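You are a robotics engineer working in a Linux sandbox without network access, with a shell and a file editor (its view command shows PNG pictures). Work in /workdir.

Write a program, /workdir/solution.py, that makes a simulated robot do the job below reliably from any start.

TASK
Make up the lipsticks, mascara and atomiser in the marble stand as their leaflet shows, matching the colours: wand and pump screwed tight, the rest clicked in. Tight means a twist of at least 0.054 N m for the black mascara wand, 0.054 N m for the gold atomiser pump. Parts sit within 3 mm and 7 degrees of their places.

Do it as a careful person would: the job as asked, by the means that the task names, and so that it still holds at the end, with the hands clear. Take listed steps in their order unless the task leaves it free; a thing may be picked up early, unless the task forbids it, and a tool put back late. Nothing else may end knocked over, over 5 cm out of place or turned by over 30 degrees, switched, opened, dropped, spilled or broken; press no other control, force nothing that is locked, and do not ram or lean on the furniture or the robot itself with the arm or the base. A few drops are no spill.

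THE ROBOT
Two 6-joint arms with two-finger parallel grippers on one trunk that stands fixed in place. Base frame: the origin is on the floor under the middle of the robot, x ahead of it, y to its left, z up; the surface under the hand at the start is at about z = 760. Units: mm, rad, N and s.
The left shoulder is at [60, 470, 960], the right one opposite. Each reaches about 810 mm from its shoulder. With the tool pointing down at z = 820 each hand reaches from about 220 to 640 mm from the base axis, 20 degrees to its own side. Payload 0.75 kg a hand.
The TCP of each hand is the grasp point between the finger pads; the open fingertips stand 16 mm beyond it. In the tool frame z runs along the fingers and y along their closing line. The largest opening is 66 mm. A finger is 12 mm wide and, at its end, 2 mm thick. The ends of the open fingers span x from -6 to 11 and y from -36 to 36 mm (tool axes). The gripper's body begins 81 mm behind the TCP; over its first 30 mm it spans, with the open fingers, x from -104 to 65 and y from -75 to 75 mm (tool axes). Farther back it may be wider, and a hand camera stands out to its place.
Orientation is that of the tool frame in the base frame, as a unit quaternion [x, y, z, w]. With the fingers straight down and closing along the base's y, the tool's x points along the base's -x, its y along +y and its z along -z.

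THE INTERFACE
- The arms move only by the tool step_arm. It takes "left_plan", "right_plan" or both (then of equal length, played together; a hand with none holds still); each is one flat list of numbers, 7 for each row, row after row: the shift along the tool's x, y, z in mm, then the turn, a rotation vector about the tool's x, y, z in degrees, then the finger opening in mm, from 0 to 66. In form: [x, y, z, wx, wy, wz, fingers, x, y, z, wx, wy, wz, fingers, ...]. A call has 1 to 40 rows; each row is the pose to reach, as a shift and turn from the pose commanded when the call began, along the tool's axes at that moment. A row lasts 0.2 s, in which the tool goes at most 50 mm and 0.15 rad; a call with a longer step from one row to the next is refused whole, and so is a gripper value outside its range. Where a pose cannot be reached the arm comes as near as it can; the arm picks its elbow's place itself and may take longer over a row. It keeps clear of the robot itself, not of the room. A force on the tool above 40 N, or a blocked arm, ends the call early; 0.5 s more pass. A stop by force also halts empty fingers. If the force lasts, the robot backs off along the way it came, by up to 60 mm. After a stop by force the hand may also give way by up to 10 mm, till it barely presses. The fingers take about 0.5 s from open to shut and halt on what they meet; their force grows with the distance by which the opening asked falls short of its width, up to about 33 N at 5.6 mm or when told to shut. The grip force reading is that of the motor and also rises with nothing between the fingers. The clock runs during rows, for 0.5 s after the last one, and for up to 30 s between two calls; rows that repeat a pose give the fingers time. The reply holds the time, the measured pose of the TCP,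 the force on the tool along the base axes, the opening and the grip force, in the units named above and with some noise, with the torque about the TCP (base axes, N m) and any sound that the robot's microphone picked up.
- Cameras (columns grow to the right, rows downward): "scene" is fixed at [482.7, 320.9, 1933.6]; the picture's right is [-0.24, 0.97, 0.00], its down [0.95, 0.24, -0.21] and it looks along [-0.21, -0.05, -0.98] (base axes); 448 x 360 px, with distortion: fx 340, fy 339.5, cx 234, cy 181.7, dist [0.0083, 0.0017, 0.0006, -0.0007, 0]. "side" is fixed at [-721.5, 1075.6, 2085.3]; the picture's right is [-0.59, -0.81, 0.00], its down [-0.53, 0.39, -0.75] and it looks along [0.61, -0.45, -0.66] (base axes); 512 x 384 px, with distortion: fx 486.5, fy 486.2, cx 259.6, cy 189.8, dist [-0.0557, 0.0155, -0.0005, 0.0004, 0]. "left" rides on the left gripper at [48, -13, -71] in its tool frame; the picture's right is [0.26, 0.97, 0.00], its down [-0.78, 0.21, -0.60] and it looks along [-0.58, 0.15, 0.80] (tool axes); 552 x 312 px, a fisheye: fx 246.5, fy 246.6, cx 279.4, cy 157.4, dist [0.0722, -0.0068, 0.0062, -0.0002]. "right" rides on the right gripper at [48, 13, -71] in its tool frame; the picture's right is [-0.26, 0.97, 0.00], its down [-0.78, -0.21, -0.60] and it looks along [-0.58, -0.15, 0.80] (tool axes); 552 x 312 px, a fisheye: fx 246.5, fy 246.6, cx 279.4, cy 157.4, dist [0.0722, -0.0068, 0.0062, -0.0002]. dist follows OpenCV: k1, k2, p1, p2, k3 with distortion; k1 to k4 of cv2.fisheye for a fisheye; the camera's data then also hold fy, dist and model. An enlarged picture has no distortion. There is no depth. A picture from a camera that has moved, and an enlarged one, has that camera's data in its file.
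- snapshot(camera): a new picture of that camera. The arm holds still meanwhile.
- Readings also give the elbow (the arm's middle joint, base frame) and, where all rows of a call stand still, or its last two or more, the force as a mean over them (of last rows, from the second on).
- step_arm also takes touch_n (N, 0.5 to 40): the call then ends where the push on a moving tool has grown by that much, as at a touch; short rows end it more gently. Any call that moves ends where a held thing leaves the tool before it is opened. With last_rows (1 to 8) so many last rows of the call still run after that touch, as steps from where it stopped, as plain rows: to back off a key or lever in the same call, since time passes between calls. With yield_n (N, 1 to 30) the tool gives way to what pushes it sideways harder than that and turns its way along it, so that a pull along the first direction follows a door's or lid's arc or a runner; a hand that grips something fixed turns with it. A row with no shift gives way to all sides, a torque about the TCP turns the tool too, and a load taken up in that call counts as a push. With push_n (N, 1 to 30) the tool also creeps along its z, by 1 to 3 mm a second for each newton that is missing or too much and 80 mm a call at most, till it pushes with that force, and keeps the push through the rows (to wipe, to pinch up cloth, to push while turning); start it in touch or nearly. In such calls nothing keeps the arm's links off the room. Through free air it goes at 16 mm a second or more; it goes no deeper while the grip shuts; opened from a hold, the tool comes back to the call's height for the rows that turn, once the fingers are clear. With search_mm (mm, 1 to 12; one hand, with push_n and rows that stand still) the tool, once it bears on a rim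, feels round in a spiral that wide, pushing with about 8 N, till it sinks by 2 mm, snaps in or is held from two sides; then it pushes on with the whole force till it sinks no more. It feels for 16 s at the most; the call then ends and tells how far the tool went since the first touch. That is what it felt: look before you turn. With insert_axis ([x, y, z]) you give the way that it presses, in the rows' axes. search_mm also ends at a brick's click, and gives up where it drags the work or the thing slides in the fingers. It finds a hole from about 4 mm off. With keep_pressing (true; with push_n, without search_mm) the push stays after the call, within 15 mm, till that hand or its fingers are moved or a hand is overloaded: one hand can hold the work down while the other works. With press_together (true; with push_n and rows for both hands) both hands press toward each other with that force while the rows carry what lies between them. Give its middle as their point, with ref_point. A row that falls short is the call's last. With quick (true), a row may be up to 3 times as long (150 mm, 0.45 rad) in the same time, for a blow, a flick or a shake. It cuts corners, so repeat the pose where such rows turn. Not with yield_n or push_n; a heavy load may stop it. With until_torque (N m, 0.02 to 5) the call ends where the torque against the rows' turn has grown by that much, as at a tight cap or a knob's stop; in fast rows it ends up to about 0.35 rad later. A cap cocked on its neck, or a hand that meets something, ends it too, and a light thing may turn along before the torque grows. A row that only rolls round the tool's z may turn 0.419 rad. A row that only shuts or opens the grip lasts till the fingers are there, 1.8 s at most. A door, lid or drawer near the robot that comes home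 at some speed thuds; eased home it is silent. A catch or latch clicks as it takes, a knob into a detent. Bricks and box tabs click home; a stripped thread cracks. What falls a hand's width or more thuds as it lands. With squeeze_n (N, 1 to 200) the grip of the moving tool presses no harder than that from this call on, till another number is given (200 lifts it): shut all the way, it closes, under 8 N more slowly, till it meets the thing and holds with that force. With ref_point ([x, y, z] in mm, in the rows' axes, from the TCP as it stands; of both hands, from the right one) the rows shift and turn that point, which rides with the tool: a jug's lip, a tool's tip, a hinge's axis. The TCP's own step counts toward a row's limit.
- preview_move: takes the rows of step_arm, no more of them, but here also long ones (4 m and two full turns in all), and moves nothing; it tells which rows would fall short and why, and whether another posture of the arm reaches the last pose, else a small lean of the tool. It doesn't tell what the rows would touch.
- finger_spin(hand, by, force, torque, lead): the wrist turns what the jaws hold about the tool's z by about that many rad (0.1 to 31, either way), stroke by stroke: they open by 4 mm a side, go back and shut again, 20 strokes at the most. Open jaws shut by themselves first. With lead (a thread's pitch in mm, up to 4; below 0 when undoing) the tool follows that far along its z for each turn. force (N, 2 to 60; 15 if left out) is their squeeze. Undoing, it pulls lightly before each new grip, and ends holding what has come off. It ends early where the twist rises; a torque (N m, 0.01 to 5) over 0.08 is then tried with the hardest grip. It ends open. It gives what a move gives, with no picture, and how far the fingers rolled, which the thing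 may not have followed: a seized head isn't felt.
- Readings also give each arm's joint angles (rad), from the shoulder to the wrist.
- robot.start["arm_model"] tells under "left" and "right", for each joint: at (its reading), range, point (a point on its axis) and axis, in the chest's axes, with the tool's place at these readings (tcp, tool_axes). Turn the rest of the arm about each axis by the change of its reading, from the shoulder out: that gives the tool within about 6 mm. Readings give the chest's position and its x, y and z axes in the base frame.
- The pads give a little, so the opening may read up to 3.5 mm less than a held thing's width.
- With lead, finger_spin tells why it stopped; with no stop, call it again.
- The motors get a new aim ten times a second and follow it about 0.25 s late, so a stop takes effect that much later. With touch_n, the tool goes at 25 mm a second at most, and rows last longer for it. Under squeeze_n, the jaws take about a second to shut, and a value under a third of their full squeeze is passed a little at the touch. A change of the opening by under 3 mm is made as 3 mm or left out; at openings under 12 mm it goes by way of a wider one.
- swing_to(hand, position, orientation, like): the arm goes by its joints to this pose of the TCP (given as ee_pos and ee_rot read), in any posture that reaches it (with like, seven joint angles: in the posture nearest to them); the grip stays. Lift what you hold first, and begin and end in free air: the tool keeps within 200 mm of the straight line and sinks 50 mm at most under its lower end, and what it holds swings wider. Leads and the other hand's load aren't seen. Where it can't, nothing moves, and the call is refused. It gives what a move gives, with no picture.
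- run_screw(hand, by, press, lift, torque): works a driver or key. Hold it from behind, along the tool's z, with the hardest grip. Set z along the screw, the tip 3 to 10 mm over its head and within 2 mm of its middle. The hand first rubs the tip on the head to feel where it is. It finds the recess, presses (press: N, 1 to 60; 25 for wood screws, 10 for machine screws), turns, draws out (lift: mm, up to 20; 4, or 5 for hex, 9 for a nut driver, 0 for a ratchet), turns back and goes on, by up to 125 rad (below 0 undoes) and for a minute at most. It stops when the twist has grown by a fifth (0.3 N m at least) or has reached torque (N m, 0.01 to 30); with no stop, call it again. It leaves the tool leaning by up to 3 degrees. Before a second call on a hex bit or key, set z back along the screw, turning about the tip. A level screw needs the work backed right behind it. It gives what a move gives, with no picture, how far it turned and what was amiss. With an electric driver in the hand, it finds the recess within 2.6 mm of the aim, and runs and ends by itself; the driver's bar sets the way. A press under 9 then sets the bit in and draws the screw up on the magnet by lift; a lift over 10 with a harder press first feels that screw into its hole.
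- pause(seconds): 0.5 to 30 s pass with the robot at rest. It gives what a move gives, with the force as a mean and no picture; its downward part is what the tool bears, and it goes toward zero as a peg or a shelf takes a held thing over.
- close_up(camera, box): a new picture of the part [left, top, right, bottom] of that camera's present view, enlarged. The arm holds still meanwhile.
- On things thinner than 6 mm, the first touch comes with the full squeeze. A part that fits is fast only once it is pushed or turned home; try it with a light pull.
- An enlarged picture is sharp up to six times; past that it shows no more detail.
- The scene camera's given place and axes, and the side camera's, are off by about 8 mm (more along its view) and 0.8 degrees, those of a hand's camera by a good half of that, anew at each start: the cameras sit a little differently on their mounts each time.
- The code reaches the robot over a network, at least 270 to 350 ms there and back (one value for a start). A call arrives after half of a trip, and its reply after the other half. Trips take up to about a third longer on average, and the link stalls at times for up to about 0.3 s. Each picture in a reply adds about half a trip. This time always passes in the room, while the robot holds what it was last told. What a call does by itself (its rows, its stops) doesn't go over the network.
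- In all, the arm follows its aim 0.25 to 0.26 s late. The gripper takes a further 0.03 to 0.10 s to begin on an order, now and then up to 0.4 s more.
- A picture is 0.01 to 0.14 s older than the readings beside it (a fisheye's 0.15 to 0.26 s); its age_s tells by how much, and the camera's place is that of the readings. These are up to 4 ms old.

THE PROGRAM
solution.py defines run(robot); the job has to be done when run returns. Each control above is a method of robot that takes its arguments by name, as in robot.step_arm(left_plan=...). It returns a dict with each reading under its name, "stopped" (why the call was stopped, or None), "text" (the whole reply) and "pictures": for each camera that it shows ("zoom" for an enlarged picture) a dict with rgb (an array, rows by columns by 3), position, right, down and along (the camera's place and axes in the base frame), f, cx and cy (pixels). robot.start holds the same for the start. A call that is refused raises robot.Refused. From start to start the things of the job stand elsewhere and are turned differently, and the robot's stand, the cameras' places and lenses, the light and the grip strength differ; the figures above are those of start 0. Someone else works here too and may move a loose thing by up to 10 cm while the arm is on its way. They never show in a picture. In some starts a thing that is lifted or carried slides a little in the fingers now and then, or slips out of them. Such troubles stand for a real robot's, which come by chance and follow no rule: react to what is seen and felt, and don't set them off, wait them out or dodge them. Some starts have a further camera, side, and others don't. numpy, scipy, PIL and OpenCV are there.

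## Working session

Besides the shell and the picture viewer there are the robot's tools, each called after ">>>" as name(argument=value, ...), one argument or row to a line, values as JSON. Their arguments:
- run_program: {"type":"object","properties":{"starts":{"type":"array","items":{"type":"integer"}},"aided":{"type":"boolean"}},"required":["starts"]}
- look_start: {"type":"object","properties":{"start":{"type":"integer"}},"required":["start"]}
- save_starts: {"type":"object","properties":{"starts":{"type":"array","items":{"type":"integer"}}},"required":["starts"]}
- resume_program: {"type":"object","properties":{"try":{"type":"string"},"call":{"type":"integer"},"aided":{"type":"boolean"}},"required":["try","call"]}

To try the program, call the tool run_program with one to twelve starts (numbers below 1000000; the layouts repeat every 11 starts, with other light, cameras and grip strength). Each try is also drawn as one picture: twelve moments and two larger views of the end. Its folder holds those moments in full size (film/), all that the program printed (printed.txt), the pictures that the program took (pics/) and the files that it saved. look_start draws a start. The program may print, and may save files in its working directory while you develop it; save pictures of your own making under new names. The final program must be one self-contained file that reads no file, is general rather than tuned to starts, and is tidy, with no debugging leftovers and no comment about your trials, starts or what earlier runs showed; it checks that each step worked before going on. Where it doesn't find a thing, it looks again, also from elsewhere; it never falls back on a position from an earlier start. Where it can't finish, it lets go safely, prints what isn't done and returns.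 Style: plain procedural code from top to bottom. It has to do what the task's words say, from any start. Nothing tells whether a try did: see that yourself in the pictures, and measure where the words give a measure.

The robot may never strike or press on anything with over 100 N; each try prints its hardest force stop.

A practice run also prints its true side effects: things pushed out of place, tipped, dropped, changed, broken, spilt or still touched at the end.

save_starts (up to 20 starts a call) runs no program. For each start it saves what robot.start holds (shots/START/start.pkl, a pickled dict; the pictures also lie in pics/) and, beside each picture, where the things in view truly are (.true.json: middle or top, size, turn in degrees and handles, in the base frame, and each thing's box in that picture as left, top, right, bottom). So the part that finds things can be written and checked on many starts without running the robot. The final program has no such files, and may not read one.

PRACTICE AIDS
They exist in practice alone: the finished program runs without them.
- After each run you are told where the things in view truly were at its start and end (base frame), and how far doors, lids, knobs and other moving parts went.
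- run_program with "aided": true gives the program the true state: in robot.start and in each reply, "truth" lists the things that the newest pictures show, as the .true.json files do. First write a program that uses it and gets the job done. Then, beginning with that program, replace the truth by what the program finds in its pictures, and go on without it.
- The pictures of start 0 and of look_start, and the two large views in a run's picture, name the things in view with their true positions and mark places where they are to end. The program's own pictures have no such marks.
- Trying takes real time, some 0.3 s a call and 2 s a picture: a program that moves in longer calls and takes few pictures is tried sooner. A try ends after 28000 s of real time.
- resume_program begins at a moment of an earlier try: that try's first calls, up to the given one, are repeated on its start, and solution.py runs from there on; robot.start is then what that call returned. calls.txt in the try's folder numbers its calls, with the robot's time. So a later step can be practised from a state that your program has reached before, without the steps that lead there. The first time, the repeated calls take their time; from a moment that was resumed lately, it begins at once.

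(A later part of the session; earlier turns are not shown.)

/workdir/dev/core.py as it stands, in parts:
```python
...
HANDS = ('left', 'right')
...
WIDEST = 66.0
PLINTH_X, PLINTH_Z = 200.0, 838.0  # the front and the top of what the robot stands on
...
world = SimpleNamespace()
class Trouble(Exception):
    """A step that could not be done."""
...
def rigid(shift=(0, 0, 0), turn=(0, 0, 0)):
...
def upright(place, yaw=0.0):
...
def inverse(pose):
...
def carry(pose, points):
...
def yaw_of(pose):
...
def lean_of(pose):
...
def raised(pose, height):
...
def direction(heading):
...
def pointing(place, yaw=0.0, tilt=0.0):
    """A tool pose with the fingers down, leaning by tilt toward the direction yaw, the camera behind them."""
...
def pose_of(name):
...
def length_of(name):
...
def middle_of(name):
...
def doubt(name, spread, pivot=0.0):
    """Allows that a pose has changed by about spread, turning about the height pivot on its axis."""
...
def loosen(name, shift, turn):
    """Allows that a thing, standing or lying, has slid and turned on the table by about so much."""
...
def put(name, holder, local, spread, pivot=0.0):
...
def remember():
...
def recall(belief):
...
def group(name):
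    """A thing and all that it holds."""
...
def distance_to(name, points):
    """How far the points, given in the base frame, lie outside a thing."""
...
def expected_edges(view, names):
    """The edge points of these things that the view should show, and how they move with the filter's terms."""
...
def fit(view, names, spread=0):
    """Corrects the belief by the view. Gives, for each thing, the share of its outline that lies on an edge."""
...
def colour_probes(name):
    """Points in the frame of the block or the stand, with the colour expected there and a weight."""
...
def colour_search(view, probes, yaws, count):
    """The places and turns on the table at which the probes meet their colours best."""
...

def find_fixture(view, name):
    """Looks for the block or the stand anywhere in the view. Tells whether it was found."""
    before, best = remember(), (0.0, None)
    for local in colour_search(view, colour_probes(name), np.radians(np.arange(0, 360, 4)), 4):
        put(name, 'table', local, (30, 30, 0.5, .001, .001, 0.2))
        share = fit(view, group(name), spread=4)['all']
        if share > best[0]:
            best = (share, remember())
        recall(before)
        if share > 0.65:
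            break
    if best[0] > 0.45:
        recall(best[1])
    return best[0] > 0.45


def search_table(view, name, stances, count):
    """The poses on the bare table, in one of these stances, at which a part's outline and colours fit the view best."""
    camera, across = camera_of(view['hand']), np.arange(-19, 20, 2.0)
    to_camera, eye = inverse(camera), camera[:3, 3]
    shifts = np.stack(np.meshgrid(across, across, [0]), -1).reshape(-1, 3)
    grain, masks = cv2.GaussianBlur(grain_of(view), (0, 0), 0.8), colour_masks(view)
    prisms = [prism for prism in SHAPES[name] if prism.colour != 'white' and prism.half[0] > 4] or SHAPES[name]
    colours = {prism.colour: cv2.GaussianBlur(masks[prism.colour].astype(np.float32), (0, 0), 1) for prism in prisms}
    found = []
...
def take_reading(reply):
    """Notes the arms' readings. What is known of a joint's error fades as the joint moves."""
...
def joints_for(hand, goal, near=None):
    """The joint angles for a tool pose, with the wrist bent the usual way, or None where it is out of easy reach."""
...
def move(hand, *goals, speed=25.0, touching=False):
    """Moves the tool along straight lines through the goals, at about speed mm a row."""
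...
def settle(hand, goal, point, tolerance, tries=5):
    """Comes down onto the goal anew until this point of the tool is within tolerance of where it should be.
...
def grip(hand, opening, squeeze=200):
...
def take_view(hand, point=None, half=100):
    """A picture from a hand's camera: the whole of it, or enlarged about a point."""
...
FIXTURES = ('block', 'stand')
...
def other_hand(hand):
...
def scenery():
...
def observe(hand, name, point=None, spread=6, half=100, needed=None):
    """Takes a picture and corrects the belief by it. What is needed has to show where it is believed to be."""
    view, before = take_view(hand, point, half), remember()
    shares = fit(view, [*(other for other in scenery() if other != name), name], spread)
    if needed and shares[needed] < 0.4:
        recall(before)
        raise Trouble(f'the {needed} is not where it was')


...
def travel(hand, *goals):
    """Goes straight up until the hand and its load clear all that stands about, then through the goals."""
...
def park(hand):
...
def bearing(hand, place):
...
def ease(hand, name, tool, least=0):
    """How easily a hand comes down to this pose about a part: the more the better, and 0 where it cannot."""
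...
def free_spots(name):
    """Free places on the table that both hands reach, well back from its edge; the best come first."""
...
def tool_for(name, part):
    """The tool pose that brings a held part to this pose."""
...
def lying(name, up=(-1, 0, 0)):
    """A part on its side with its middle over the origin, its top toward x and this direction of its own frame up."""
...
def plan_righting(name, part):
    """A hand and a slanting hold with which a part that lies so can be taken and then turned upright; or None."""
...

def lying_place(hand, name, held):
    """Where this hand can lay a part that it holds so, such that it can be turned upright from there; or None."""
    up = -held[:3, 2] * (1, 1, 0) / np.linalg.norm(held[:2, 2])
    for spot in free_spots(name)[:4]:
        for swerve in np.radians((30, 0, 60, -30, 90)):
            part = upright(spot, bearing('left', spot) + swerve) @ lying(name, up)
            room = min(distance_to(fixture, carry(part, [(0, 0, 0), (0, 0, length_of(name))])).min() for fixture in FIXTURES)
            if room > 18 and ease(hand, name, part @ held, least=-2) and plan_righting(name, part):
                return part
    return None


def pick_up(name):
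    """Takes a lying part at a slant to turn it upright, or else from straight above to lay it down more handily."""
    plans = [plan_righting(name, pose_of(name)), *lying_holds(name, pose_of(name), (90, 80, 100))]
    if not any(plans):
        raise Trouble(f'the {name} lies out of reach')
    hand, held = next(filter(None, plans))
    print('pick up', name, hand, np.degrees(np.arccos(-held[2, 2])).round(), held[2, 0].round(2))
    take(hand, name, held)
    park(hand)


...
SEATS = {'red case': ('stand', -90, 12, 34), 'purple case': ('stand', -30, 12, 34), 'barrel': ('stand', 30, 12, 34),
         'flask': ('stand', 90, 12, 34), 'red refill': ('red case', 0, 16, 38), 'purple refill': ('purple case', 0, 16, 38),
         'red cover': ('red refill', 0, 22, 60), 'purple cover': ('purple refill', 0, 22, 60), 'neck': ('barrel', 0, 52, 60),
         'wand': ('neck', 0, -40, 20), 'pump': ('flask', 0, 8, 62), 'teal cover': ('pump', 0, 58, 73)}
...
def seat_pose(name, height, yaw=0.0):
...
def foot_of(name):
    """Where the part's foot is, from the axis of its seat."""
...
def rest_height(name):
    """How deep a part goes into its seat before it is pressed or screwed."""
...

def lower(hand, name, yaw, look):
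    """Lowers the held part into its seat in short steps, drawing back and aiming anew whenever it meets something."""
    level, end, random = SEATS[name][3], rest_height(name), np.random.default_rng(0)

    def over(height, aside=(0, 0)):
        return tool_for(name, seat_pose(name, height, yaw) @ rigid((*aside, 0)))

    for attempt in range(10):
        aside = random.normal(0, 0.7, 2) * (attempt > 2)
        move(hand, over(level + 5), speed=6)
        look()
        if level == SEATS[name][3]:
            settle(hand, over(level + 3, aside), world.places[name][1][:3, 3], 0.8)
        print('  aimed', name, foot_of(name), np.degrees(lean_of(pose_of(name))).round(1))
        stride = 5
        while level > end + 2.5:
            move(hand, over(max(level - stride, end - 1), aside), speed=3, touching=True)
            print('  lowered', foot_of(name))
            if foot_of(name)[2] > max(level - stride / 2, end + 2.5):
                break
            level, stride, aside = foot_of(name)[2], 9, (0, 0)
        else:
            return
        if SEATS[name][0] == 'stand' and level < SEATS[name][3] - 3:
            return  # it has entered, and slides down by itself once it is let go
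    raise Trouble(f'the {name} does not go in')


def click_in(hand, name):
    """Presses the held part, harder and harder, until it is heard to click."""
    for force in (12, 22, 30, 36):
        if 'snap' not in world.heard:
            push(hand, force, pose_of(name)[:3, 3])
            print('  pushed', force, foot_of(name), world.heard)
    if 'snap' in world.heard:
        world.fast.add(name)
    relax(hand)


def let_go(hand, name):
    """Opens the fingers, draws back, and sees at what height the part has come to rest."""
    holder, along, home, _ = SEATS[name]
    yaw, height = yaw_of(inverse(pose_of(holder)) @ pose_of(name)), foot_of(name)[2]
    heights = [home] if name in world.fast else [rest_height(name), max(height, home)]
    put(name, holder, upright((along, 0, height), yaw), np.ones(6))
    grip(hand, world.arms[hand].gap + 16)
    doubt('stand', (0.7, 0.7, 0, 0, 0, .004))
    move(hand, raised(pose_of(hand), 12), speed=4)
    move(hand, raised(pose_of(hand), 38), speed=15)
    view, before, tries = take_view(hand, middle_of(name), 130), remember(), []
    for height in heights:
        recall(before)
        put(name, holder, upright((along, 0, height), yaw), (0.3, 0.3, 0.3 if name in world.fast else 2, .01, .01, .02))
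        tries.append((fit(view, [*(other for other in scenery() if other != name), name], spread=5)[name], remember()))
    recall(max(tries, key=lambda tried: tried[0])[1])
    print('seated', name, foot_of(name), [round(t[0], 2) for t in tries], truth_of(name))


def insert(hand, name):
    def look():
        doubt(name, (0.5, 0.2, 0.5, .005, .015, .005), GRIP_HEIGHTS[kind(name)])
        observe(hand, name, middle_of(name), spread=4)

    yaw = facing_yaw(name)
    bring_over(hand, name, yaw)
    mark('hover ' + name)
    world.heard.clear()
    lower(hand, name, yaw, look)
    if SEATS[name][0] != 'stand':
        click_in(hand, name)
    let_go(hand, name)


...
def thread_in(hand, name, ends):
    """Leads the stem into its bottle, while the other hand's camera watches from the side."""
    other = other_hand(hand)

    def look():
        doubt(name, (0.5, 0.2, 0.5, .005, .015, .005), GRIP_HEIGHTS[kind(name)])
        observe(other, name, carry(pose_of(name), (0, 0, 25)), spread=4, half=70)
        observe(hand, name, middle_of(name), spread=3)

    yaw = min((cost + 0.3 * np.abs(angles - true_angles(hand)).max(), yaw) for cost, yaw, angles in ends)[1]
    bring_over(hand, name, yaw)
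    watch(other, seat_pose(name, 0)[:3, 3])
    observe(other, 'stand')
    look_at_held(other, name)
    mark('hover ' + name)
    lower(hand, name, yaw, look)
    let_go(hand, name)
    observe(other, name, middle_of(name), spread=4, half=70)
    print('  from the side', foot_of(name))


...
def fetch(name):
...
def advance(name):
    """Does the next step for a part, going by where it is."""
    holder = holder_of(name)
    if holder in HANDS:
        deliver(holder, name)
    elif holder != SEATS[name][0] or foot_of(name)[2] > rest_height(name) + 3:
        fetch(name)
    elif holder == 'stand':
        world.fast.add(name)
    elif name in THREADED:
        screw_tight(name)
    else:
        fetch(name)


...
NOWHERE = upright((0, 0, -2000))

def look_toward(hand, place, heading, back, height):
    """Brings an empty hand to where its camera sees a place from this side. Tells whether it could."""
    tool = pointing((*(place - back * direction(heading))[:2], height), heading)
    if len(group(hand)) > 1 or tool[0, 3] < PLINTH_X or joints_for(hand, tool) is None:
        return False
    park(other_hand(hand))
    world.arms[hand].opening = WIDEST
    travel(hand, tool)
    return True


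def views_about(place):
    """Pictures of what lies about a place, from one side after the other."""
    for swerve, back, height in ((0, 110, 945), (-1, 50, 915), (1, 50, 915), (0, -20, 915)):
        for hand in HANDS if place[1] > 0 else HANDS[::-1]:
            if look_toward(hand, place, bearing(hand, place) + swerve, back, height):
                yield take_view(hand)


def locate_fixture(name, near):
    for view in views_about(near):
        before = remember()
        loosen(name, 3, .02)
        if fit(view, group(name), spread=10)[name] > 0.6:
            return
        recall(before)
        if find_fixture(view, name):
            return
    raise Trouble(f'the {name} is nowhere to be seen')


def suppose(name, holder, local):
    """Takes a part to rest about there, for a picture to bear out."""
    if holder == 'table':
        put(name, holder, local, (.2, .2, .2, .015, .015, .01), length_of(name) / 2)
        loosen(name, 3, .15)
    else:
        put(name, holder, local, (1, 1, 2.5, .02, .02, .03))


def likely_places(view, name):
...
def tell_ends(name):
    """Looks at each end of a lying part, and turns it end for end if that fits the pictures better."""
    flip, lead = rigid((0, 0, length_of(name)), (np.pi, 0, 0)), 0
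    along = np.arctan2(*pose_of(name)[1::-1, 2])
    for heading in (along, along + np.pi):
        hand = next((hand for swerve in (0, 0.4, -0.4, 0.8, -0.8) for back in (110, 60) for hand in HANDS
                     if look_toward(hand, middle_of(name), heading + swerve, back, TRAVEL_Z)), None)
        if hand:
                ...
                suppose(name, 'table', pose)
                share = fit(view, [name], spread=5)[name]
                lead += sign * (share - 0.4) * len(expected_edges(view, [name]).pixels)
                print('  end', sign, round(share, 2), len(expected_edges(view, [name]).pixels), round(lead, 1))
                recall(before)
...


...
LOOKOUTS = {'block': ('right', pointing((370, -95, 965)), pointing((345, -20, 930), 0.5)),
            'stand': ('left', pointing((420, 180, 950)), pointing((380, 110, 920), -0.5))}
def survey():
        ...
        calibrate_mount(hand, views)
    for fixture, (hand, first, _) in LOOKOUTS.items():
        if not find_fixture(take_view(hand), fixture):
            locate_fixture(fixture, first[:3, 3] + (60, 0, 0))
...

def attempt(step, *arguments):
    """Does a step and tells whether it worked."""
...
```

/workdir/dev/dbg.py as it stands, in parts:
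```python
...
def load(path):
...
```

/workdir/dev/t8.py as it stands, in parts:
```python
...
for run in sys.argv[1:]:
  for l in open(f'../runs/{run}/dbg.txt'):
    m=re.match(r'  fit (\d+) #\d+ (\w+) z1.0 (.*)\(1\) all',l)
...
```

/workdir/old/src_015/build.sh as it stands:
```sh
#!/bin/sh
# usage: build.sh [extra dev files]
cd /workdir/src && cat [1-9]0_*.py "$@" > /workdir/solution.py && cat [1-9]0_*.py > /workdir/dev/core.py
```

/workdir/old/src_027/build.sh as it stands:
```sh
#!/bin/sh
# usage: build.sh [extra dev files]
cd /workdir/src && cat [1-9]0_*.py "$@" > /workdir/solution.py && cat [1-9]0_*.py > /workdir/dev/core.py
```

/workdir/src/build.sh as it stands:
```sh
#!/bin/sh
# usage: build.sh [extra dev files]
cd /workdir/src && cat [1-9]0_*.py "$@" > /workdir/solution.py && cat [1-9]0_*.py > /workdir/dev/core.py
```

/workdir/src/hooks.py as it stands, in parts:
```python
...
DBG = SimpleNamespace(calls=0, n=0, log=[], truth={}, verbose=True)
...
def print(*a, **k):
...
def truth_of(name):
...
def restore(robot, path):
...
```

View /tmp/m.png

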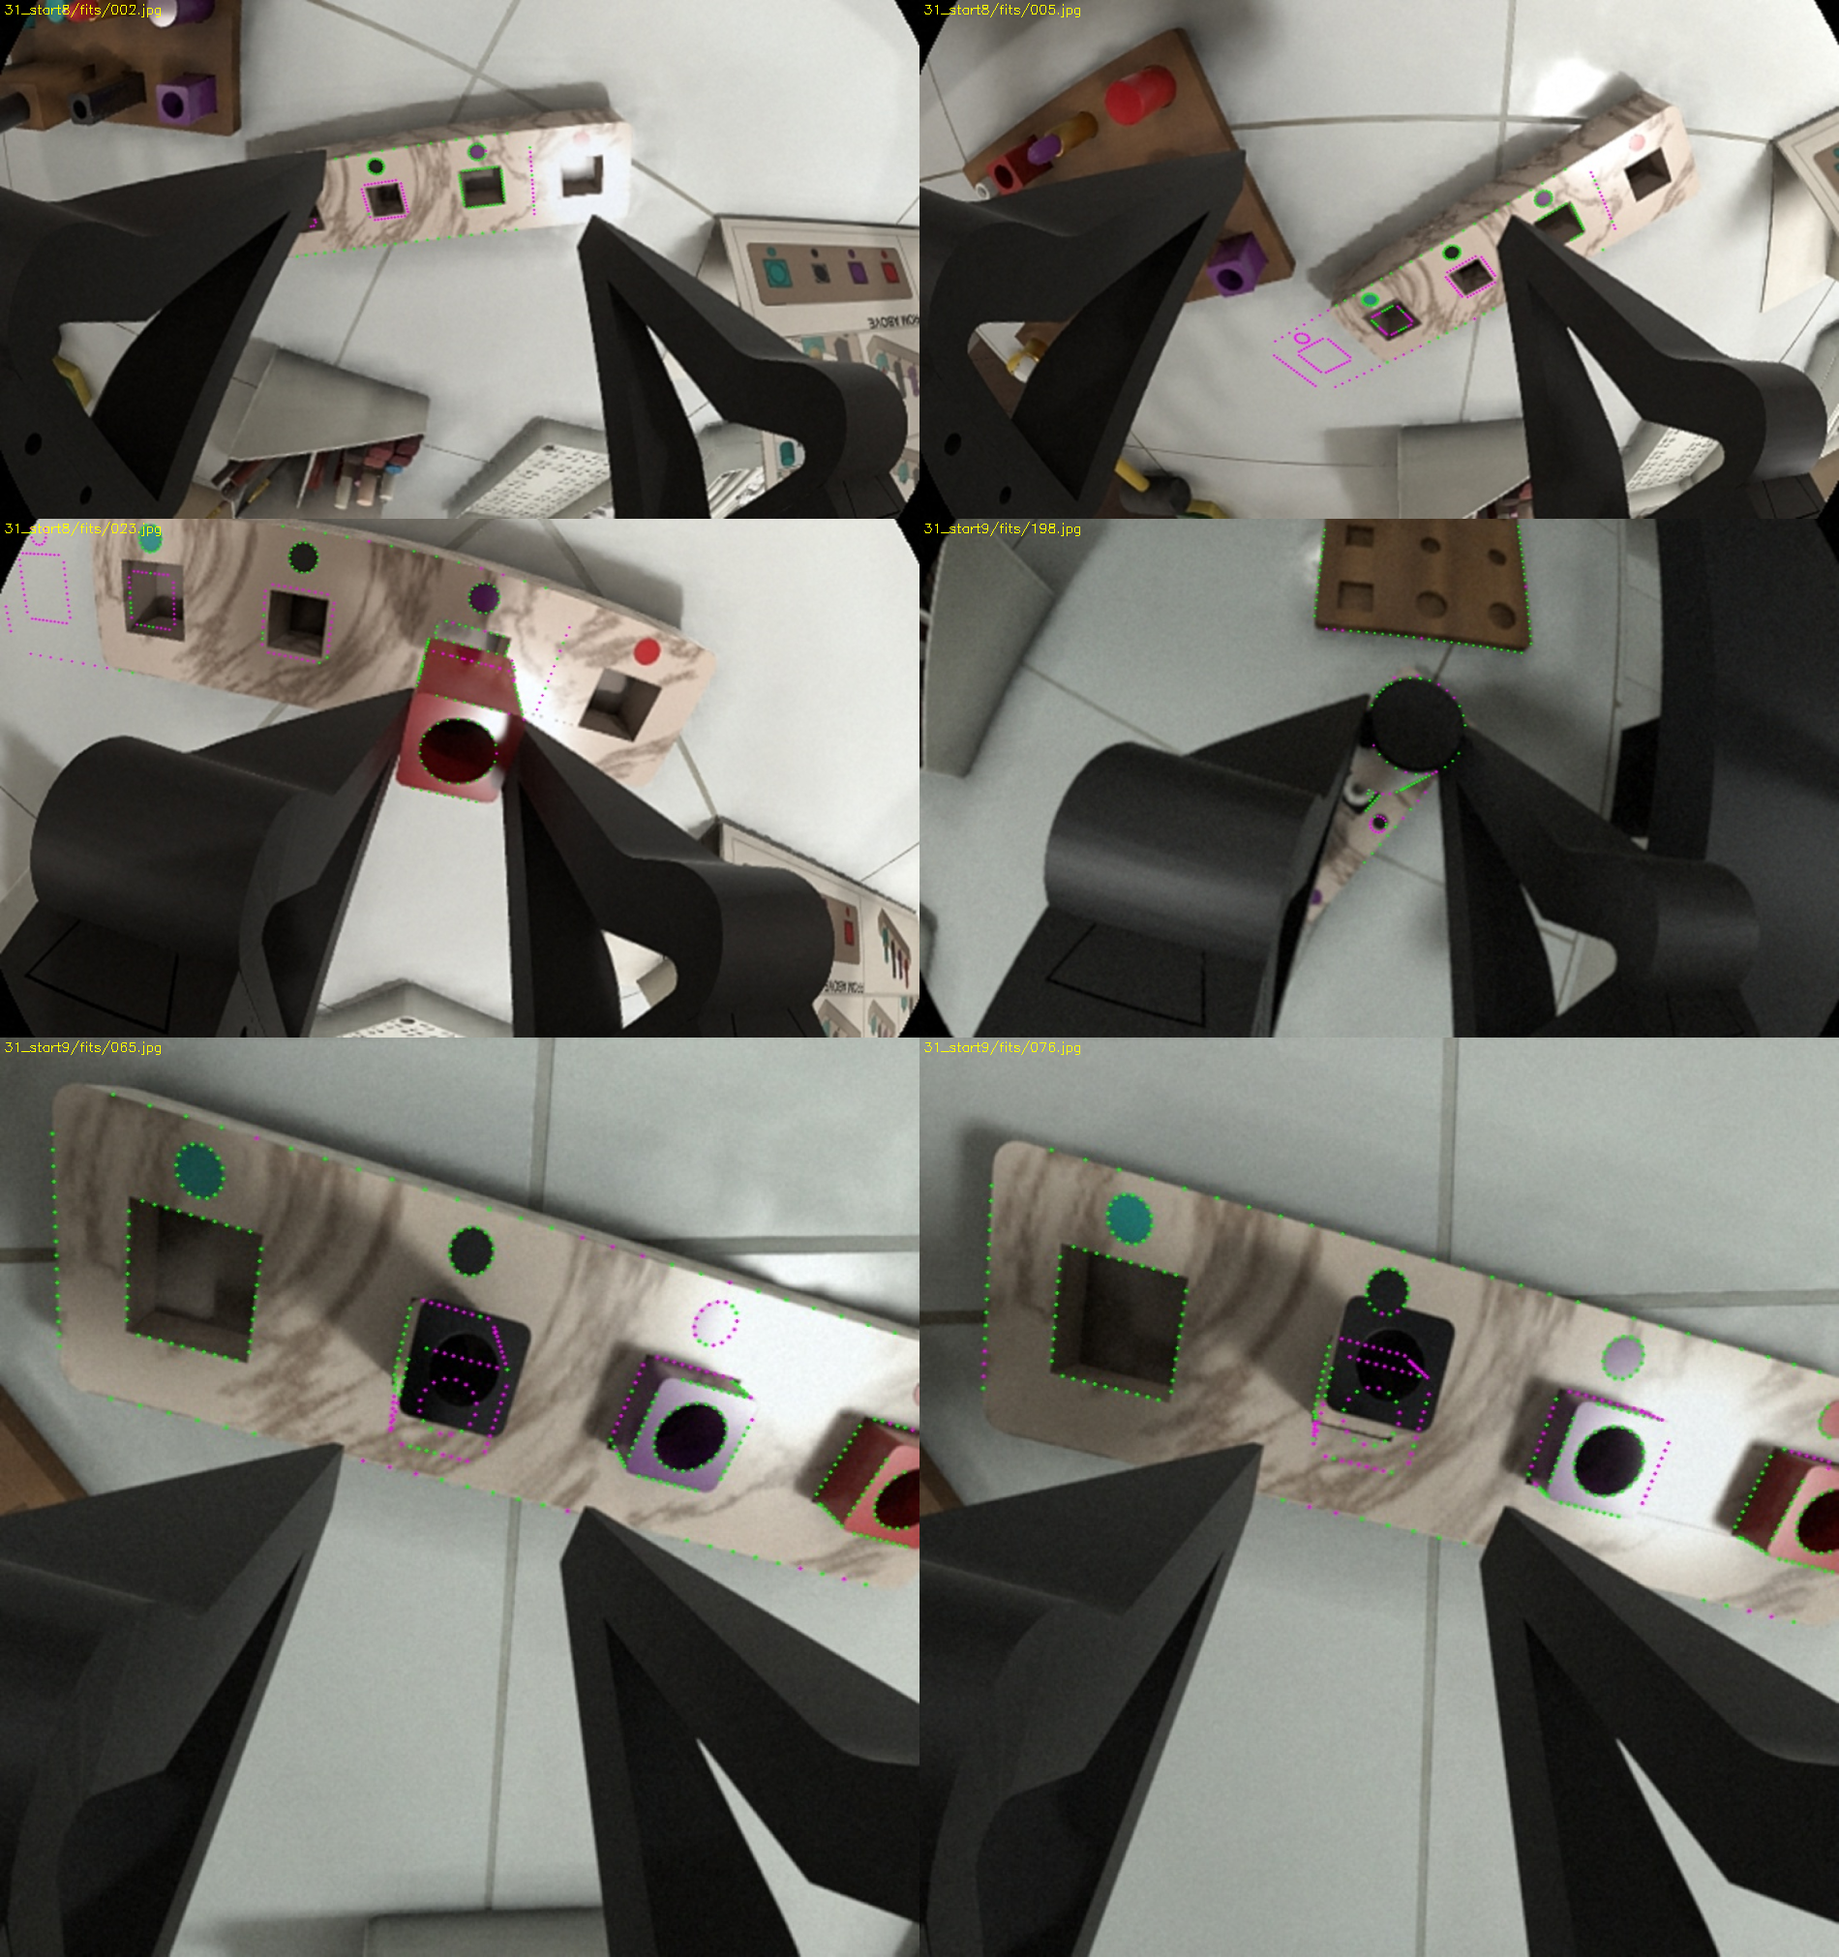

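```bash
cd /workdir/runs; python3 - <<'E'
import re,glob
for f in sorted(glob.glob('0[123]*/dbg.txt')):
    if f<'016': continue
    cur=None
    for l in open(f):
        m=re.match(r'\s+aimed (.*?) \[(.*?)\] ?(.*)',l)
        if m: 
            if cur: print(cur)
            cur=f[:11]+' '+m[1].ljust(12)+' '.join('%.1f'%float(x) for x in m[2].split())+' lean '+m[3] if m[1] in('red case','purple case','barrel','flask') else None
        m=re.match(r'\s+lowered \[(.*?)\]',l)
        if m and cur: cur+=' | '+' '.join('%.1f'%float(x) for x in m[1].split())
        m=re.match(r'seated.*\[\(\[.*, ([\d.]+)\], (\d+)\)',l)
        if m and cur: print(cur,'=>',m[1],m[2]); cur=None
E
python3 - <<'E'
import pickle,numpy as np
L=pickle.load(open('/workdir/runs/031_start9/log.pkl','rb'))
for n,k,kw,r in L[158:169]+L[184:195]:
    t=[(t['centre'],t['tilt'],t['yaw']) for t in r.get('truth',[]) or [] if 'barrel' in t['name']]
    print(n,k,r.get('left_ee_pos'),r.get('left_ft_force'),r.get('left_finger_gap'),t)
E
```

```text
019_start3/ red case    0.1 0.6 37.6 lean 0.1 | 0.4 0.5 29.0 | 0.7 0.3 19.4 | 0.6 0.5 17.1
019_start3/ red case    -0.1 -0.6 22.9 lean 0.3 | 0.8 0.1 17.8
019_start3/ red case    -0.8 6.2 32.9 lean 1.4 | -0.8 6.7 32.9
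019_start3/ red case    -0.6 4.0 32.8 lean 0.8 | -0.8 4.6 32.6
019_start3/ red case    0.7 -0.2 24.0 lean 0.1 | 0.7 -0.2 18.1
019_start3/ red case    0.2 -1.7 21.8 lean 0.2 | 0.4 -1.4 18.4
019_start3/ red case    0.4 -2.0 21.9 lean 0.0 | 0.1 -2.0 18.8
019_start3/ red case    3.0 3.8 34.1 lean 1.4 | 3.5 5.3 34.5
019_start3/ red case    0.4 -0.7 21.2 lean 0.4 | -0.1 -0.8 14.3 => 791.0 0
019_start3/ purple case -0.3 0.8 35.2 lean 0.1 | 0.2 0.9 30.8 | 0.3 1.0 23.8 | 0.2 1.0 17.1 | 0.2 0.3 11.5 => 791.0 0
019_start3/ barrel      -0.3 -0.6 36.6 lean 0.3 | 0.9 -0.3 30.5 | 1.0 1.1 29.0
019_start3/ barrel      2.3 -0.8 34.3 lean 0.1 | 2.6 -0.2 34.1
019_start3/ barrel      -0.5 0.0 32.3 lean 0.1 | -0.6 0.1 29.0
019_start3/ barrel      -1.0 0.3 33.3 lean 0.2 | -0.5 0.7 29.6
019_start3/ barrel      0.2 -0.2 33.3 lean 0.3 | -0.3 -0.1 29.4
019_start3/ barrel      0.1 -0.9 32.5 lean 0.1 | 0.7 -0.2 29.3
019_start3/ barrel      -0.5 -1.7 31.4 lean 0.2 | -0.4 -1.7 30.1
019_start3/ barrel      -0.1 -1.4 33.9 lean 0.2 | 0.4 -0.4 29.7
019_start3/ barrel      0.2 -1.6 34.6 lean 0.4 | 0.1 -0.4 29.7
019_start4/ red case    0.5 0.4 37.6 lean 0.2 | -0.4 -0.1 28.5 | -0.3 -0.0 19.1 | -0.3 -0.0 11.4 => 791.0 0
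019_start4/ purple case -0.1 0.1 37.1 lean 0.3 | -0.9 -0.2 28.8 | -0.5 -0.1 20.3 | -0.7 0.3 11.3 => 791.0 0
019_start4/ barrel      -0.1 0.0 37.0 lean 0.1 | -0.4 -0.2 28.9 | 0.1 0.2 19.8 | -0.2 0.5 12.1 => 802.0 0
019_start4/ flask       0.4 0.6 37.9 lean 0.1 | -0.7 -0.1 29.0 | -0.7 0.4 19.4 | -0.4 0.4 10.8 => 803.0 0
019_start5/ red case    -0.6 0.3 36.2 lean 0.4 | -0.7 0.9 29.8 | -0.5 1.1 22.8 | -0.6 1.1 17.7 | -0.7 1.3 17.5
019_start5/ red case    -0.7 0.1 20.9 lean 0.2 | -0.4 0.7 18.2
019_start5/ red case    -0.1 -0.4 22.0 lean 0.2 | 0.4 -0.0 12.4 => 791.0 0
019_start5/ purple case -0.5 -0.1 36.7 lean 0.1 | -1.3 0.6 29.7 | -0.7 0.9 21.8 | -0.8 1.4 17.1 | -0.9 1.5 17.1
019_start5/ purple case -0.1 0.2 20.8 lean 0.1 | -0.2 0.1 13.3 => 791.0 0
019_start5/ barrel      -1.1 -0.8 37.0 lean 0.3 | -1.1 0.6 28.9 | -1.0 1.0 28.6
019_start5/ barrel      -0.4 0.3 30.9 lean 0.5 | -0.1 0.5 27.0
019_start5/ barrel      -1.0 -0.1 31.7 lean 0.0 | -0.8 0.4 28.7
019_start5/ barrel      -0.7 0.9 32.2 lean 0.0 | -0.1 0.3 24.0 | -0.2 0.3 15.8 | -0.1 0.3 11.8 => 802.0 0
019_start5/ flask       0.2 -0.7 37.3 lean 0.2 | 0.1 0.1 29.1 | 0.4 1.2 22.0 | 0.2 0.4 13.6 => 803.0 0
019_start6/ red case    0.3 0.9 37.4 lean 0.3 | -0.0 0.3 30.4 | 0.2 0.9 22.9 | -0.2 0.0 15.9 | -0.2 0.4 12.5 => 791.0 0
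029_start6/ red case    0.1 -1.0 37.4 lean 0.1 | 0.7 -0.1 28.3 | 0.6 0.3 19.8 | 0.5 0.8 18.0 => 791.0 0
029_start6/ purple case 0.1 0.3 37.1 lean 0.2 | 0.1 1.2 29.5 | -0.4 0.4 20.4 | -0.3 0.8 11.6 => 791.0 0
029_start6/ barrel      0.5 -0.0 37.7 lean 0.0 | 0.1 -0.4 29.0 | 0.1 0.8 28.7 => 802.0 0
029_start6/ flask       0.2 0.1 38.5 lean 0.1 | -0.2 -0.1 28.8 | -0.4 0.7 27.5 => 803.0 0
029_start7/ red case    -0.2 -0.2 37.1 lean 0.1 | -0.4 -0.2 29.2 | -0.5 -0.7 18.2 | -1.0 0.5 12.8 => 791.0 0
029_start7/ purple case -0.5 0.4 37.7 lean 0.0 | -0.4 0.4 28.1 | 0.0 1.3 18.6 | 0.0 1.4 17.9 => 791.0 0
029_start7/ barrel      -0.0 -0.4 37.5 lean 0.2 | 0.8 0.6 30.0 | 0.9 0.9 29.3 => 802.0 0
029_start7/ flask       0.0 0.4 36.5 lean 0.2 | -0.4 0.7 30.8 | -0.6 0.5 27.9 => 803.0 0
031_start8/ purple case 0.1 -0.5 37.5 lean 0.1 | 1.1 0.8 33.4
031_start8/ purple case 0.2 -0.0 37.2 lean 0.1 | -0.0 0.3 33.8
031_start8/ purple case -1.2 -0.5 34.2 lean 0.3 | -0.4 0.3 34.2
031_start8/ purple case -0.8 0.3 37.8 lean 0.3 | 1.1 1.1 33.7
031_start8/ purple case 1.0 -0.7 37.0 lean 0.3 | 1.2 -0.0 34.2
031_start8/ purple case -0.6 -0.3 38.1 lean 0.2 | 0.3 0.6 34.0
031_start8/ purple case 0.2 -1.6 37.9 lean 0.2 | -0.3 -2.4 33.8
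031_start8/ purple case 0.4 -0.6 36.7 lean 0.3 | 0.7 -0.2 34.1
031_start8/ purple case 0.2 -1.1 37.5 lean 0.2 | 0.3 -1.1 33.8
031_start9/ red case    0.6 -0.1 37.7 lean 0.1 | -0.3 -0.3 28.5 | -0.2 0.4 20.1 | -0.6 0.9 12.4 => 791.0 0
031_start9/ purple case 0.1 0.1 37.7 lean 0.1 | -0.5 0.7 30.0 | -0.8 -0.3 22.0 | -1.1 0.5 13.3 => 791.0 0
031_start9/ barrel      0.4 -0.4 38.0 lean 0.3 | 0.5 0.1 29.9 | 0.6 1.1 28.9 => 815.0 12
031_start9/ barrel      0.5 0.3 38.1 lean 0.1 | 0.4 0.8 30.8 | 0.2 1.0 29.4 => 815.0 12
031_start9/ flask       -0.1 0.6 37.1 lean 0.1 | -0.2 0.7 29.0 | -0.8 0.3 19.2 | -0.3 0.9 11.1 => 803.0 0
159 step_arm [427.2, 151.5, 872.8] [1.4, -0.6, 2.6] 18.9 [([425.0, 152.0, 847.0], 0, -27.0)]
160 snapshot None None None [([425.0, 152.0, 847.0], 0, -27.0)]
161 step_arm [426.2, 153.3, 854.5] [-0.9, 1.2, 1.4] 18.9 [([423.0, 153.0, 828.0], 1, -27.0)]
162 close_up None None None [([423.0, 153.0, 828.0], 1, -27.0)]
163 step_arm [426.8, 152.8, 846.2] [-1.8, 0.3, 1.9] 18.9 [([424.0, 153.0, 820.0], 1, -27.0)]
164 step_arm [427.5, 152.3, 845.2] [-2.3, -0.4, 12.9] 18.9 [([425.0, 153.0, 819.0], 1, -27.0)]
165 step_arm [427.3, 152.3, 845.3] [0.3, 0.5, -0.3] 34.9 [([419.0, 155.0, 815.0], 12, -27.0)]
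166 step_arm [426.6, 152.9, 855.6] [-0.5, -0.6, -3.6] 34.9 [([419.0, 155.0, 815.0], 12, -27.0)]
167 step_arm [426.2, 153.2, 893.6] [0.4, 0.7, -3.4] 34.9 [([419.0, 155.0, 815.0], 12, -27.0)]
168 close_up None None None [([419.0, 155.0, 815.0], 12, -27.0)]
169 step_arm [428.6, 153.5, 902.4] [7.0, -5.5, -1.3] 34.9 [([419.0, 155.0, 815.0], 12, -27.0)]
185 step_arm [434.7, 148.9, 854.9] [0.0, 0.6, 2.6] 18.9 [([423.0, 153.0, 830.0], 0, -27.0)]
186 close_up None None None [([423.0, 154.0, 829.0], 0, -27.0)]
187 step_arm [435.2, 148.2, 850.4] [1.7, -1.6, 1.8] 18.9 [([424.0, 153.0, 825.0], 1, -27.0)]
188 step_arm [435.4, 148.6, 852.8] [1.3, -0.4, 1.2] 18.9 [([424.0, 153.0, 828.0], 0, -27.0)]
189 step_arm [435.8, 148.5, 845.4] [1.0, -1.8, 1.5] 18.9 [([424.0, 153.0, 820.0], 0, -27.0)]
190 step_arm [435.9, 148.5, 844.1] [1.8, 0.6, 11.4] 18.9 [([424.0, 153.0, 819.0], 0, -27.0)]
191 step_arm [435.8, 148.3, 844.2] [-2.8, 1.2, -0.5] 34.9 [([419.0, 155.0, 815.0], 12, -27.0)]
192 step_arm [434.3, 149.0, 853.8] [0.2, -0.5, -3.5] 34.9 [([419.0, 155.0, 815.0], 12, -27.0)]
193 step_arm [434.6, 148.3, 891.8] [-1.0, 0.3, -4.2] 34.9 [([419.0, 155.0, 815.0], 12, -27.0)]
194 close_up None None None [([419.0, 155.0, 815.0], 12, -27.0)]
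195 step_arm [370.2, 298.7, 940.4] [4.7, -3.9, -0.8] 34.9 [([419.0, 155.0, 815.0], 12, -27.0)]
```

```bash
cd /workdir/src; cat > /tmp/ed.py <<'E'
def sub(s, a, b, count=1):
    assert a in s, a
    return s.replace(a, b) if count == 0 else s.replace(a, b, count)
def between(s, a, b, new):
    i = s.index(a); j = s.index(b, i); return s[:i] + new + s[j:]
E
python3 - <<'E'
exec(open('/tmp/ed.py').read())
p='40_vision.py'; s=open(p).read()
s=between(s,"def find_fixture","def search_table",'''def evidence(view, names, share):
    """By how many points a fitted outline lies on edges more often than it would by chance."""
    return (share - 0.4) * len(expected_edges(view, names).pixels)


def find_fixture(view, name):
    """Looks for the block or the stand anywhere in the view. Tells whether it was found."""
    before, tries = remember(), []

    def try_at(local):
        put(name, 'table', local, (30, 30, 0.5, .001, .001, 0.2))
        share = fit(view, group(name), spread=4)['all']
        tries.append((share, len(tries), evidence(view, group(name), share), remember()))
        recall(before)

    for local in colour_search(view, colour_probes(name), np.radians(np.arange(0, 360, 4)), 4):
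        try_at(local)
    best = max(tries)[-1][0][name][1]
    for along in (-60, 60):  # the rows repeat, so a fit may be one place off
        try_at(best @ rigid((along, 0, 0)))
    found = [tried for tried in tries if tried[2] > 15]
    if found:
        recall(max(found)[-1])
    return bool(found)


''')
open(p,'w').write(s)

p='60_steps.py'; s=open(p).read()
s=sub(s,"    if needed and shares[needed] < 0.4:\n","    if needed and evidence(view, [needed], shares[needed]) < -12:\n")
s=between(s,"def lying_place","def pick_up",'''def lying_place(hand, name, held):
    """Where this hand can lay a part that it holds so, if possible such that it can be turned upright; or None."""
    up, places = -held[:3, 2] * (1, 1, 0) / np.linalg.norm(held[:2, 2]), [None]
    for spot in free_spots(name)[:4]:
        for swerve in np.radians(sorted(range(-150, 210, 30), key=lambda degrees: abs(degrees - 20))):
            part = upright(spot, bearing('left', spot) + swerve) @ lying(name, up)
            ends = carry(part, [(0, 0, 0), (0, 0, length_of(name))])
            if min(distance_to(fixture, ends).min() for fixture in FIXTURES) > 18 and ease(hand, name, part @ held, -3):
                if plan_righting(name, part):
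                    return part
                places.insert(-1, part)
    return places[0]


''')
s=between(s,"def lower(","def click_in",'''def lower(hand, name, yaw, look):
    """Lowers the held part into its seat in short steps, drawing back and aiming anew whenever it meets something."""
    entry, end, random = SEATS[name][3], rest_height(name), np.random.default_rng(0)
    level = entry

    def over(height, aside=(0, 0)):
        return tool_for(name, seat_pose(name, height, yaw) @ rigid((*aside, 0)))

    for attempt in range(10):
        aside = random.normal(0, 0.7, 2) * (attempt > 2) + getattr(world, 'bias', 0)
        move(hand, over(level + 5), speed=6)
        look()
        if level > entry - 2:
            settle(hand, over(level + 3, aside), world.places[name][1][:3, 3], 0.8)
        print('  aimed', name, foot_of(name), np.degrees(lean_of(pose_of(name))).round(1))
        stride = 5
        while level > end + 2.5:
            move(hand, over(max(level - stride, end - 1), aside), speed=3, touching=True)
            print('  lowered', foot_of(name))
            stuck, level = foot_of(name)[2] > max(level - stride / 2, end + 2.5), min(foot_of(name)[2], entry)
            if stuck:
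                break
            stride, aside = 9, np.zeros(2) + getattr(world, 'bias', 0)
        else:
            return
        if SEATS[name][0] == 'stand' and level < entry - 3:
            if not getattr(world, 'plain', 0):
                move(hand, over(level + 2), speed=3)  # it has caught on the socket's rim; clear of that, it slides in when let go
            print('  eased', foot_of(name))
            if foot_of(name)[2] < entry - 1:
                return
            level = entry
    raise Trouble(f'the {name} does not go in')


''')
s=between(s,"def let_go(","def insert(",'''def let_go(hand, name):
    """Opens the fingers, draws back, and sees whether the part has come to rest in its place or has stuck above it."""
    holder, along, home, entry = SEATS[name]
    yaw, height = yaw_of(inverse(pose_of(holder)) @ pose_of(name)), foot_of(name)[2]
    guesses = [(home, 0.3, .01)] if name in world.fast else [(rest_height(name), 2, .01), (max(height - 3, home), 3, .12)]
    put(name, holder, upright((along, 0, height), yaw), np.ones(6))
    grip(hand, world.arms[hand].gap + 16)
    doubt('stand', (0.7, 0.7, 0, 0, 0, .004))
    move(hand, raised(pose_of(hand), 12), speed=4)
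    move(hand, raised(pose_of(hand), 38), speed=15)
    view, tries = take_view(hand, middle_of(name), 130), []
    fit(view, [other for other in scenery() if other != name], spread=5)
    before = remember()
    for height, sink, lean in guesses:
        recall(before)
        put(name, holder, upright((along, 0, height), yaw), (0.3, 0.3, sink, lean, lean, .02), entry - height)
        tries.append((fit(view, [name], spread=4 + 150 * lean)[name] - 0.5 * lean, remember()))
    recall(max(tries, key=lambda tried: tried[0])[1])
    print('seated', name, foot_of(name), np.degrees(lean_of(pose_of(name))).round(), [round(t[0], 2) for t in tries], truth_of(name))


''')
s=sub(s,"    observe(other, 'stand')\n","    observe(other, 'stand', needed='stand')\n")
s=sub(s,"elif holder != SEATS[name][0] or foot_of(name)[2] > rest_height(name) + 3:","elif holder != SEATS[name][0] or foot_of(name)[2] > rest_height(name) + 4:")
open(p,'w').write(s)

p='70_job.py'; s=open(p).read()
s=between(s,"def look_toward","def suppose",'''def look_toward(hand, place, heading, back, height):
    """Brings an empty hand to where its camera sees a place from this side. Tells whether it could."""
    for distance in range(back, back + 240, 30):
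        tool = pointing((*(place - distance * direction(heading))[:2], height), heading)
        if len(group(hand)) == 1 and tool[0, 3] > PLINTH_X and joints_for(hand, tool) is not None and (
                distance == back or len(group(other_hand(hand))) > 1):
            park(other_hand(hand))
            world.arms[hand].opening = WIDEST
            travel(hand, tool)
            return True
    return False


def views_about(place):
    """Pictures of what lies about a place, from one side after the other."""
    for swerve, back, height in ((0, 110, 945), (-0.9, 50, 915), (0.9, 50, 915), (0, -20, 915), (0.4, 150, 925)):
        for hand in HANDS if place[1] > 0 else HANDS[::-1]:
            if look_toward(hand, place, bearing(hand, place) + swerve, back, height):
                yield take_view(hand)


def bears_out(view, name):
    """Tells whether the view shows the block or the stand about where it is believed to be."""
    before = remember()
    loosen(name, 3, .02)
    if evidence(view, group(name), fit(view, group(name), spread=10)['all'] - 0.15) > 10:
        return True
    recall(before)
    return False


def locate_fixture(name, near):
    """Looks for the block or the stand until a new view bears out where it was last found."""
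    for view in views_about(near):
        if bears_out(view, name):
            return
        find_fixture(view, name)
    raise Trouble(f'the {name} is nowhere to be seen')


''')
s=sub(s,"""                share = fit(view, [name], spread=5)[name]
                lead += sign * (share - 0.4) * len(expected_edges(view, [name]).pixels)
""","""                share = fit(view, [name], spread=5)[name]
                lead += sign * evidence(view, [name], share)
""")
s=between(s,"    for fixture, (hand, first, _) in LOOKOUTS.items():\n        if not find","def attempt",'''    for fixture, (hand, _, _) in LOOKOUTS.items():
        find_fixture(take_view(hand), fixture)
    for fixture, (hand, first, second) in LOOKOUTS.items():
        park(other_hand(hand))
        travel(hand, second)
        view = take_view(hand)
        if not bears_out(view, fixture):
            find_fixture(view, fixture)
            locate_fixture(fixture, first[:3, 3] + (50, 0, 0))
        elif fixture == 'stand':
            fit(view, scenery(), spread=20)


''')
open(p,'w').write(s)
E
./build.sh; cd ../dev; cat > t12.py <<'E'
from dbg import *
import core
core.print=print; core.truth_of=lambda n:''
for f,n in (('031_start8/fits/002.pkl','stand'),('031_start8/fits/005.pkl','stand'),('031_start8/fits/001.pkl','block'),('031_start9/fits/002.pkl','stand')):
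    view,names,a,kw,truth=load(f); put(n,'table',NOWHERE,np.ones(6)); t=time.time()
    r=find_fixture(view,n); s=fit(view,group(n))['all']
    print(f,r,pose_of(n)[:2,3],np.degrees(yaw_of(pose_of(n))).round(),[(t['centre'],t['yaw']) for k,t in truth.items() if n in k],round(s,2),evidence(view,group(n),s),round(time.time()-t,1))
for f in ('031_start8/fits/005.pkl','031_start9/fits/005.pkl','031_start8/fits/003.pkl'):
    view,names,a,kw,truth=load(f); n='stand' if 'stand' in names else 'block'; print(f,bears_out(view,n))
for f,n in (('031_start9/fits/198.pkl','stand'),('031_start8/fits/023.pkl','stand'),('031_start9/fits/194.pkl','block')):
    view,names,a,kw,truth=load(f); s=fit(view,names,*a,**kw); print(f,s[n],evidence(view,[n],s[n]))
import re
for run in ('031_start9','029_start6','029_start7'):
    L=open('../runs/'+run+'/dbg.txt').read().split('\n')
    for i,l in enumerate(L[:600]):
        m=re.match(r'seated (red case|purple case|barrel|flask|wand|pump)',l)
        if not m: continue
        k=int([x for x in L[i-2:i] if x.startswith('  fit')][-1].split()[1]); name=m[1]
        view,names,a,kw,truth=load(f'{run}/fits/{k:03d}.pkl')
        holder,along,home,entry=SEATS[name]; height=foot_of(name)[2]; yaw=yaw_of(world.places[name][1])
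        fit(view,[o for o in scenery() if o!=name],spread=5); before=remember(); out=[]
        for h,sink,lean in [(rest_height(name), 2, .01), (max(height - 3, home), 3, .12)]:
            recall(before); put(name, holder, upright((along, 0, h), yaw), (0.3, 0.3, sink, lean, lean, .02), entry - h)
            s=fit(view,[name],spread=4+150*lean)[name]; out.append('%.2f z%.1f lean%.0f'%(s,foot_of(name)[2],np.degrees(lean_of(pose_of(name)))))
        print(run,name,round(height,1),out,l[-30:])
E
python3 t12.py
```

```text
031_start8/fits/002.pkl True [485.94 169.54] -66.0 [([482.0, 173.0, 777.0], -66.0)] 0.92 124.99999999999999 1.2
031_start8/fits/005.pkl True [483.24 165.79] -67.0 [([482.0, 173.0, 777.0], -66.0)] 0.97 162.8 1.3
031_start8/fits/001.pkl True [403.37 -91.88] -91.0 [([405.0, -85.0, 794.0], -87.0)] 0.75 301.6 2.0
031_start9/fits/002.pkl True [441.54 175.67] -115.0 [([437.0, 180.0, 777.0], -117.0)] 0.88 124.19999999999999 1.1
031_start8/fits/005.pkl False
031_start9/fits/005.pkl True
031_start8/fits/003.pkl True
031_start9/fits/198.pkl 0.3548387096774194 -1.3548387096774195
031_start8/fits/023.pkl 0.39035087719298245 -2.200000000000007
031_start9/fits/194.pkl 0.5154639175257731 11.315463917525765
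031_start9 red case 12.4 ['0.97 z11.6 lean0', '0.90 z11.6 lean1'] ] [([478.0, 260.0, 791.0], 0)]
031_start9 purple case 13.3 ['0.79 z11.0 lean0', '0.81 z11.1 lean1'] ] [([451.0, 207.0, 791.0], 0)]
031_start9 barrel 28.9 ['0.27 z10.3 lean0', '0.69 z26.2 lean12']  [([419.0, 155.0, 815.0], 12)]
031_start9 barrel 29.4 ['0.16 z10.6 lean0', '0.58 z26.1 lean12']  [([419.0, 155.0, 815.0], 12)]
031_start9 flask 12.0 ['0.63 z11.6 lean0', '0.65 z11.7 lean0'] ] [([396.0, 100.0, 803.0], 0)]
031_start9 pump 15.1 ['0.63 z15.9 lean0', '0.79 z15.8 lean2'] ] [([396.0, 100.0, 823.0], 0)]
029_start6 red case 18.0 ['0.99 z11.6 lean0', '0.94 z11.7 lean1'] ] [([513.0, 263.0, 791.0], 0)]
029_start6 purple case 12.0 ['0.85 z11.5 lean0', '0.85 z11.5 lean0'] ] [([494.0, 207.0, 791.0], 0)]
029_start6 barrel 28.7 ['0.60 z12.4 lean0', '0.32 z21.2 lean4'] ] [([476.0, 150.0, 802.0], 0)]
029_start6 flask 27.5 ['0.73 z11.9 lean0', '0.73 z12.5 lean0'] )] [([457.0, 93.0, 803.0], 0)]
029_start6 wand -33.5 ['0.70 z-32.7 lean0', '0.68 z-32.8 lean0'] ] [([476.0, 149.0, 835.0], 0)]
029_start7 red case 12.8 ['0.88 z12.1 lean0', '0.88 z12.1 lean1'] ] [([497.0, 263.0, 791.0], 0)]
029_start7 purple case 17.9 ['0.86 z12.2 lean0', '0.89 z12.3 lean1'] ] [([482.0, 205.0, 791.0], 0)]
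029_start7 barrel 29.3 ['0.59 z12.5 lean0', '0.40 z18.5 lean2'] ] [([467.0, 147.0, 802.0], 0)]
029_start7 flask 27.9 ['0.76 z12.2 lean0', '0.73 z12.9 lean0'] )] [([452.0, 88.0, 803.0], 0)]
```

```bash
cd /workdir/src; cat > x2.py <<'E'
def experiment(robot):
    restore(robot,'031_start9/state_160.pkl'); take_reading(robot.start)
    name='barrel'; DBG.current=name
    for i,(plain,b) in enumerate([(0,(0,.8)),(0,(0,.8)),(0,(1.5,.5)),(0,(0,-1.5)),(0,(-1.5,.5)),(0,(0,1)),(1,(0,1)),(0,(0,0))]):
        world.plain,world.bias=plain,np.array(b); print('TRIAL',plain,b)
        insert('left',name); fetch(name)
E
./build.sh hooks.py x2.py
```

```text
(no output)
```

>>> resume_program(
  try="031_start9",
  call=160,
  aided=true,
)

```text
start 9: the program ran to its end; ended at 610 s after 220 calls; force stops 0; side effects: ts tube is still touched; picture: runs/032_start9/film.png
truly, at the start (base frame, mm): marble stand middle [437.0, 180.0, 777.0], turned -117.0 degrees; red lipstick case middle [372.0, -129.0, 784.0], turned -78.0 degrees; purple lipstick case middle [461.0, 8.0, 784.0], turned -78.0 degrees; black mascara barrel middle [473.0, -48.0, 795.0], turned -78.0 degrees; teal atomiser flask middle [441.0, -174.0, 796.0], turned -78.0 degrees; red lipstick refill middle [417.0, -61.0, 795.0], turned -78.0 degrees; purple lipstick refill middle [360.0, -73.0, 795.0], turned -78.0 degrees; red lipstick cover middle [348.0, -16.0, 786.0], turned -78.0 degrees; purple lipstick cover middle [405.0, -4.0, 786.0], turned -78.0 degrees; white mascara neck middle [384.0, -186.0, 775.0], turned -78.0 degrees; black mascara wand middle [485.0, -105.0, 825.0], turned -78.0 degrees; gold atomiser pump middle [498.0, -162.0, 820.0], turned -78.0 degrees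; teal atomiser cover middle [429.0, -117.0, 776.0], turned -78.0 degrees; refill block middle [425.0, -88.0, 794.0], turned -78.0 degrees; eye pencil middle [719.0, 82.0, 835.0], turned -89.0 degrees; slim lipstick cap middle [736.0, 157.0, 828.0], turned 170.0 degrees
truly, at the end (base frame, mm): marble stand middle [437.0, 180.0, 777.0], turned -117.0 degrees; red lipstick case middle [478.0, 260.0, 791.0], turned -27.0 degrees; purple lipstick case middle [450.0, 207.0, 791.0], turned -27.0 degrees; black mascara barrel middle [422.0, 155.0, 861.0], turned -27.0 degrees; teal atomiser flask middle [441.0, -174.0, 796.0], turned -78.0 degrees; red lipstick refill middle [416.0, -61.0, 795.0], turned -78.0 degrees; purple lipstick refill middle [360.0, -73.0, 795.0], turned -78.0 degrees; red lipstick cover middle [348.0, -16.0, 786.0], turned -78.0 degrees; purple lipstick cover middle [404.0, -4.0, 786.0], turned -78.0 degrees; white mascara neck middle [384.0, -186.0, 775.0], turned -78.0 degrees; black mascara wand middle [485.0, -105.0, 825.0], turned -78.0 degrees; gold atomiser pump middle [497.0, -162.0, 820.0], turned -78.0 degrees; teal atomiser cover middle [429.0, -117.0, 776.0], turned -78.0 degrees; refill block middle [424.0, -89.0, 794.0], turned -78.0 degrees; eye pencil middle [719.0, 82.0, 835.0], turned -89.0 degrees; slim lipstick cap middle [736.0, 157.0, 828.0], turned 170.0 degrees
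```

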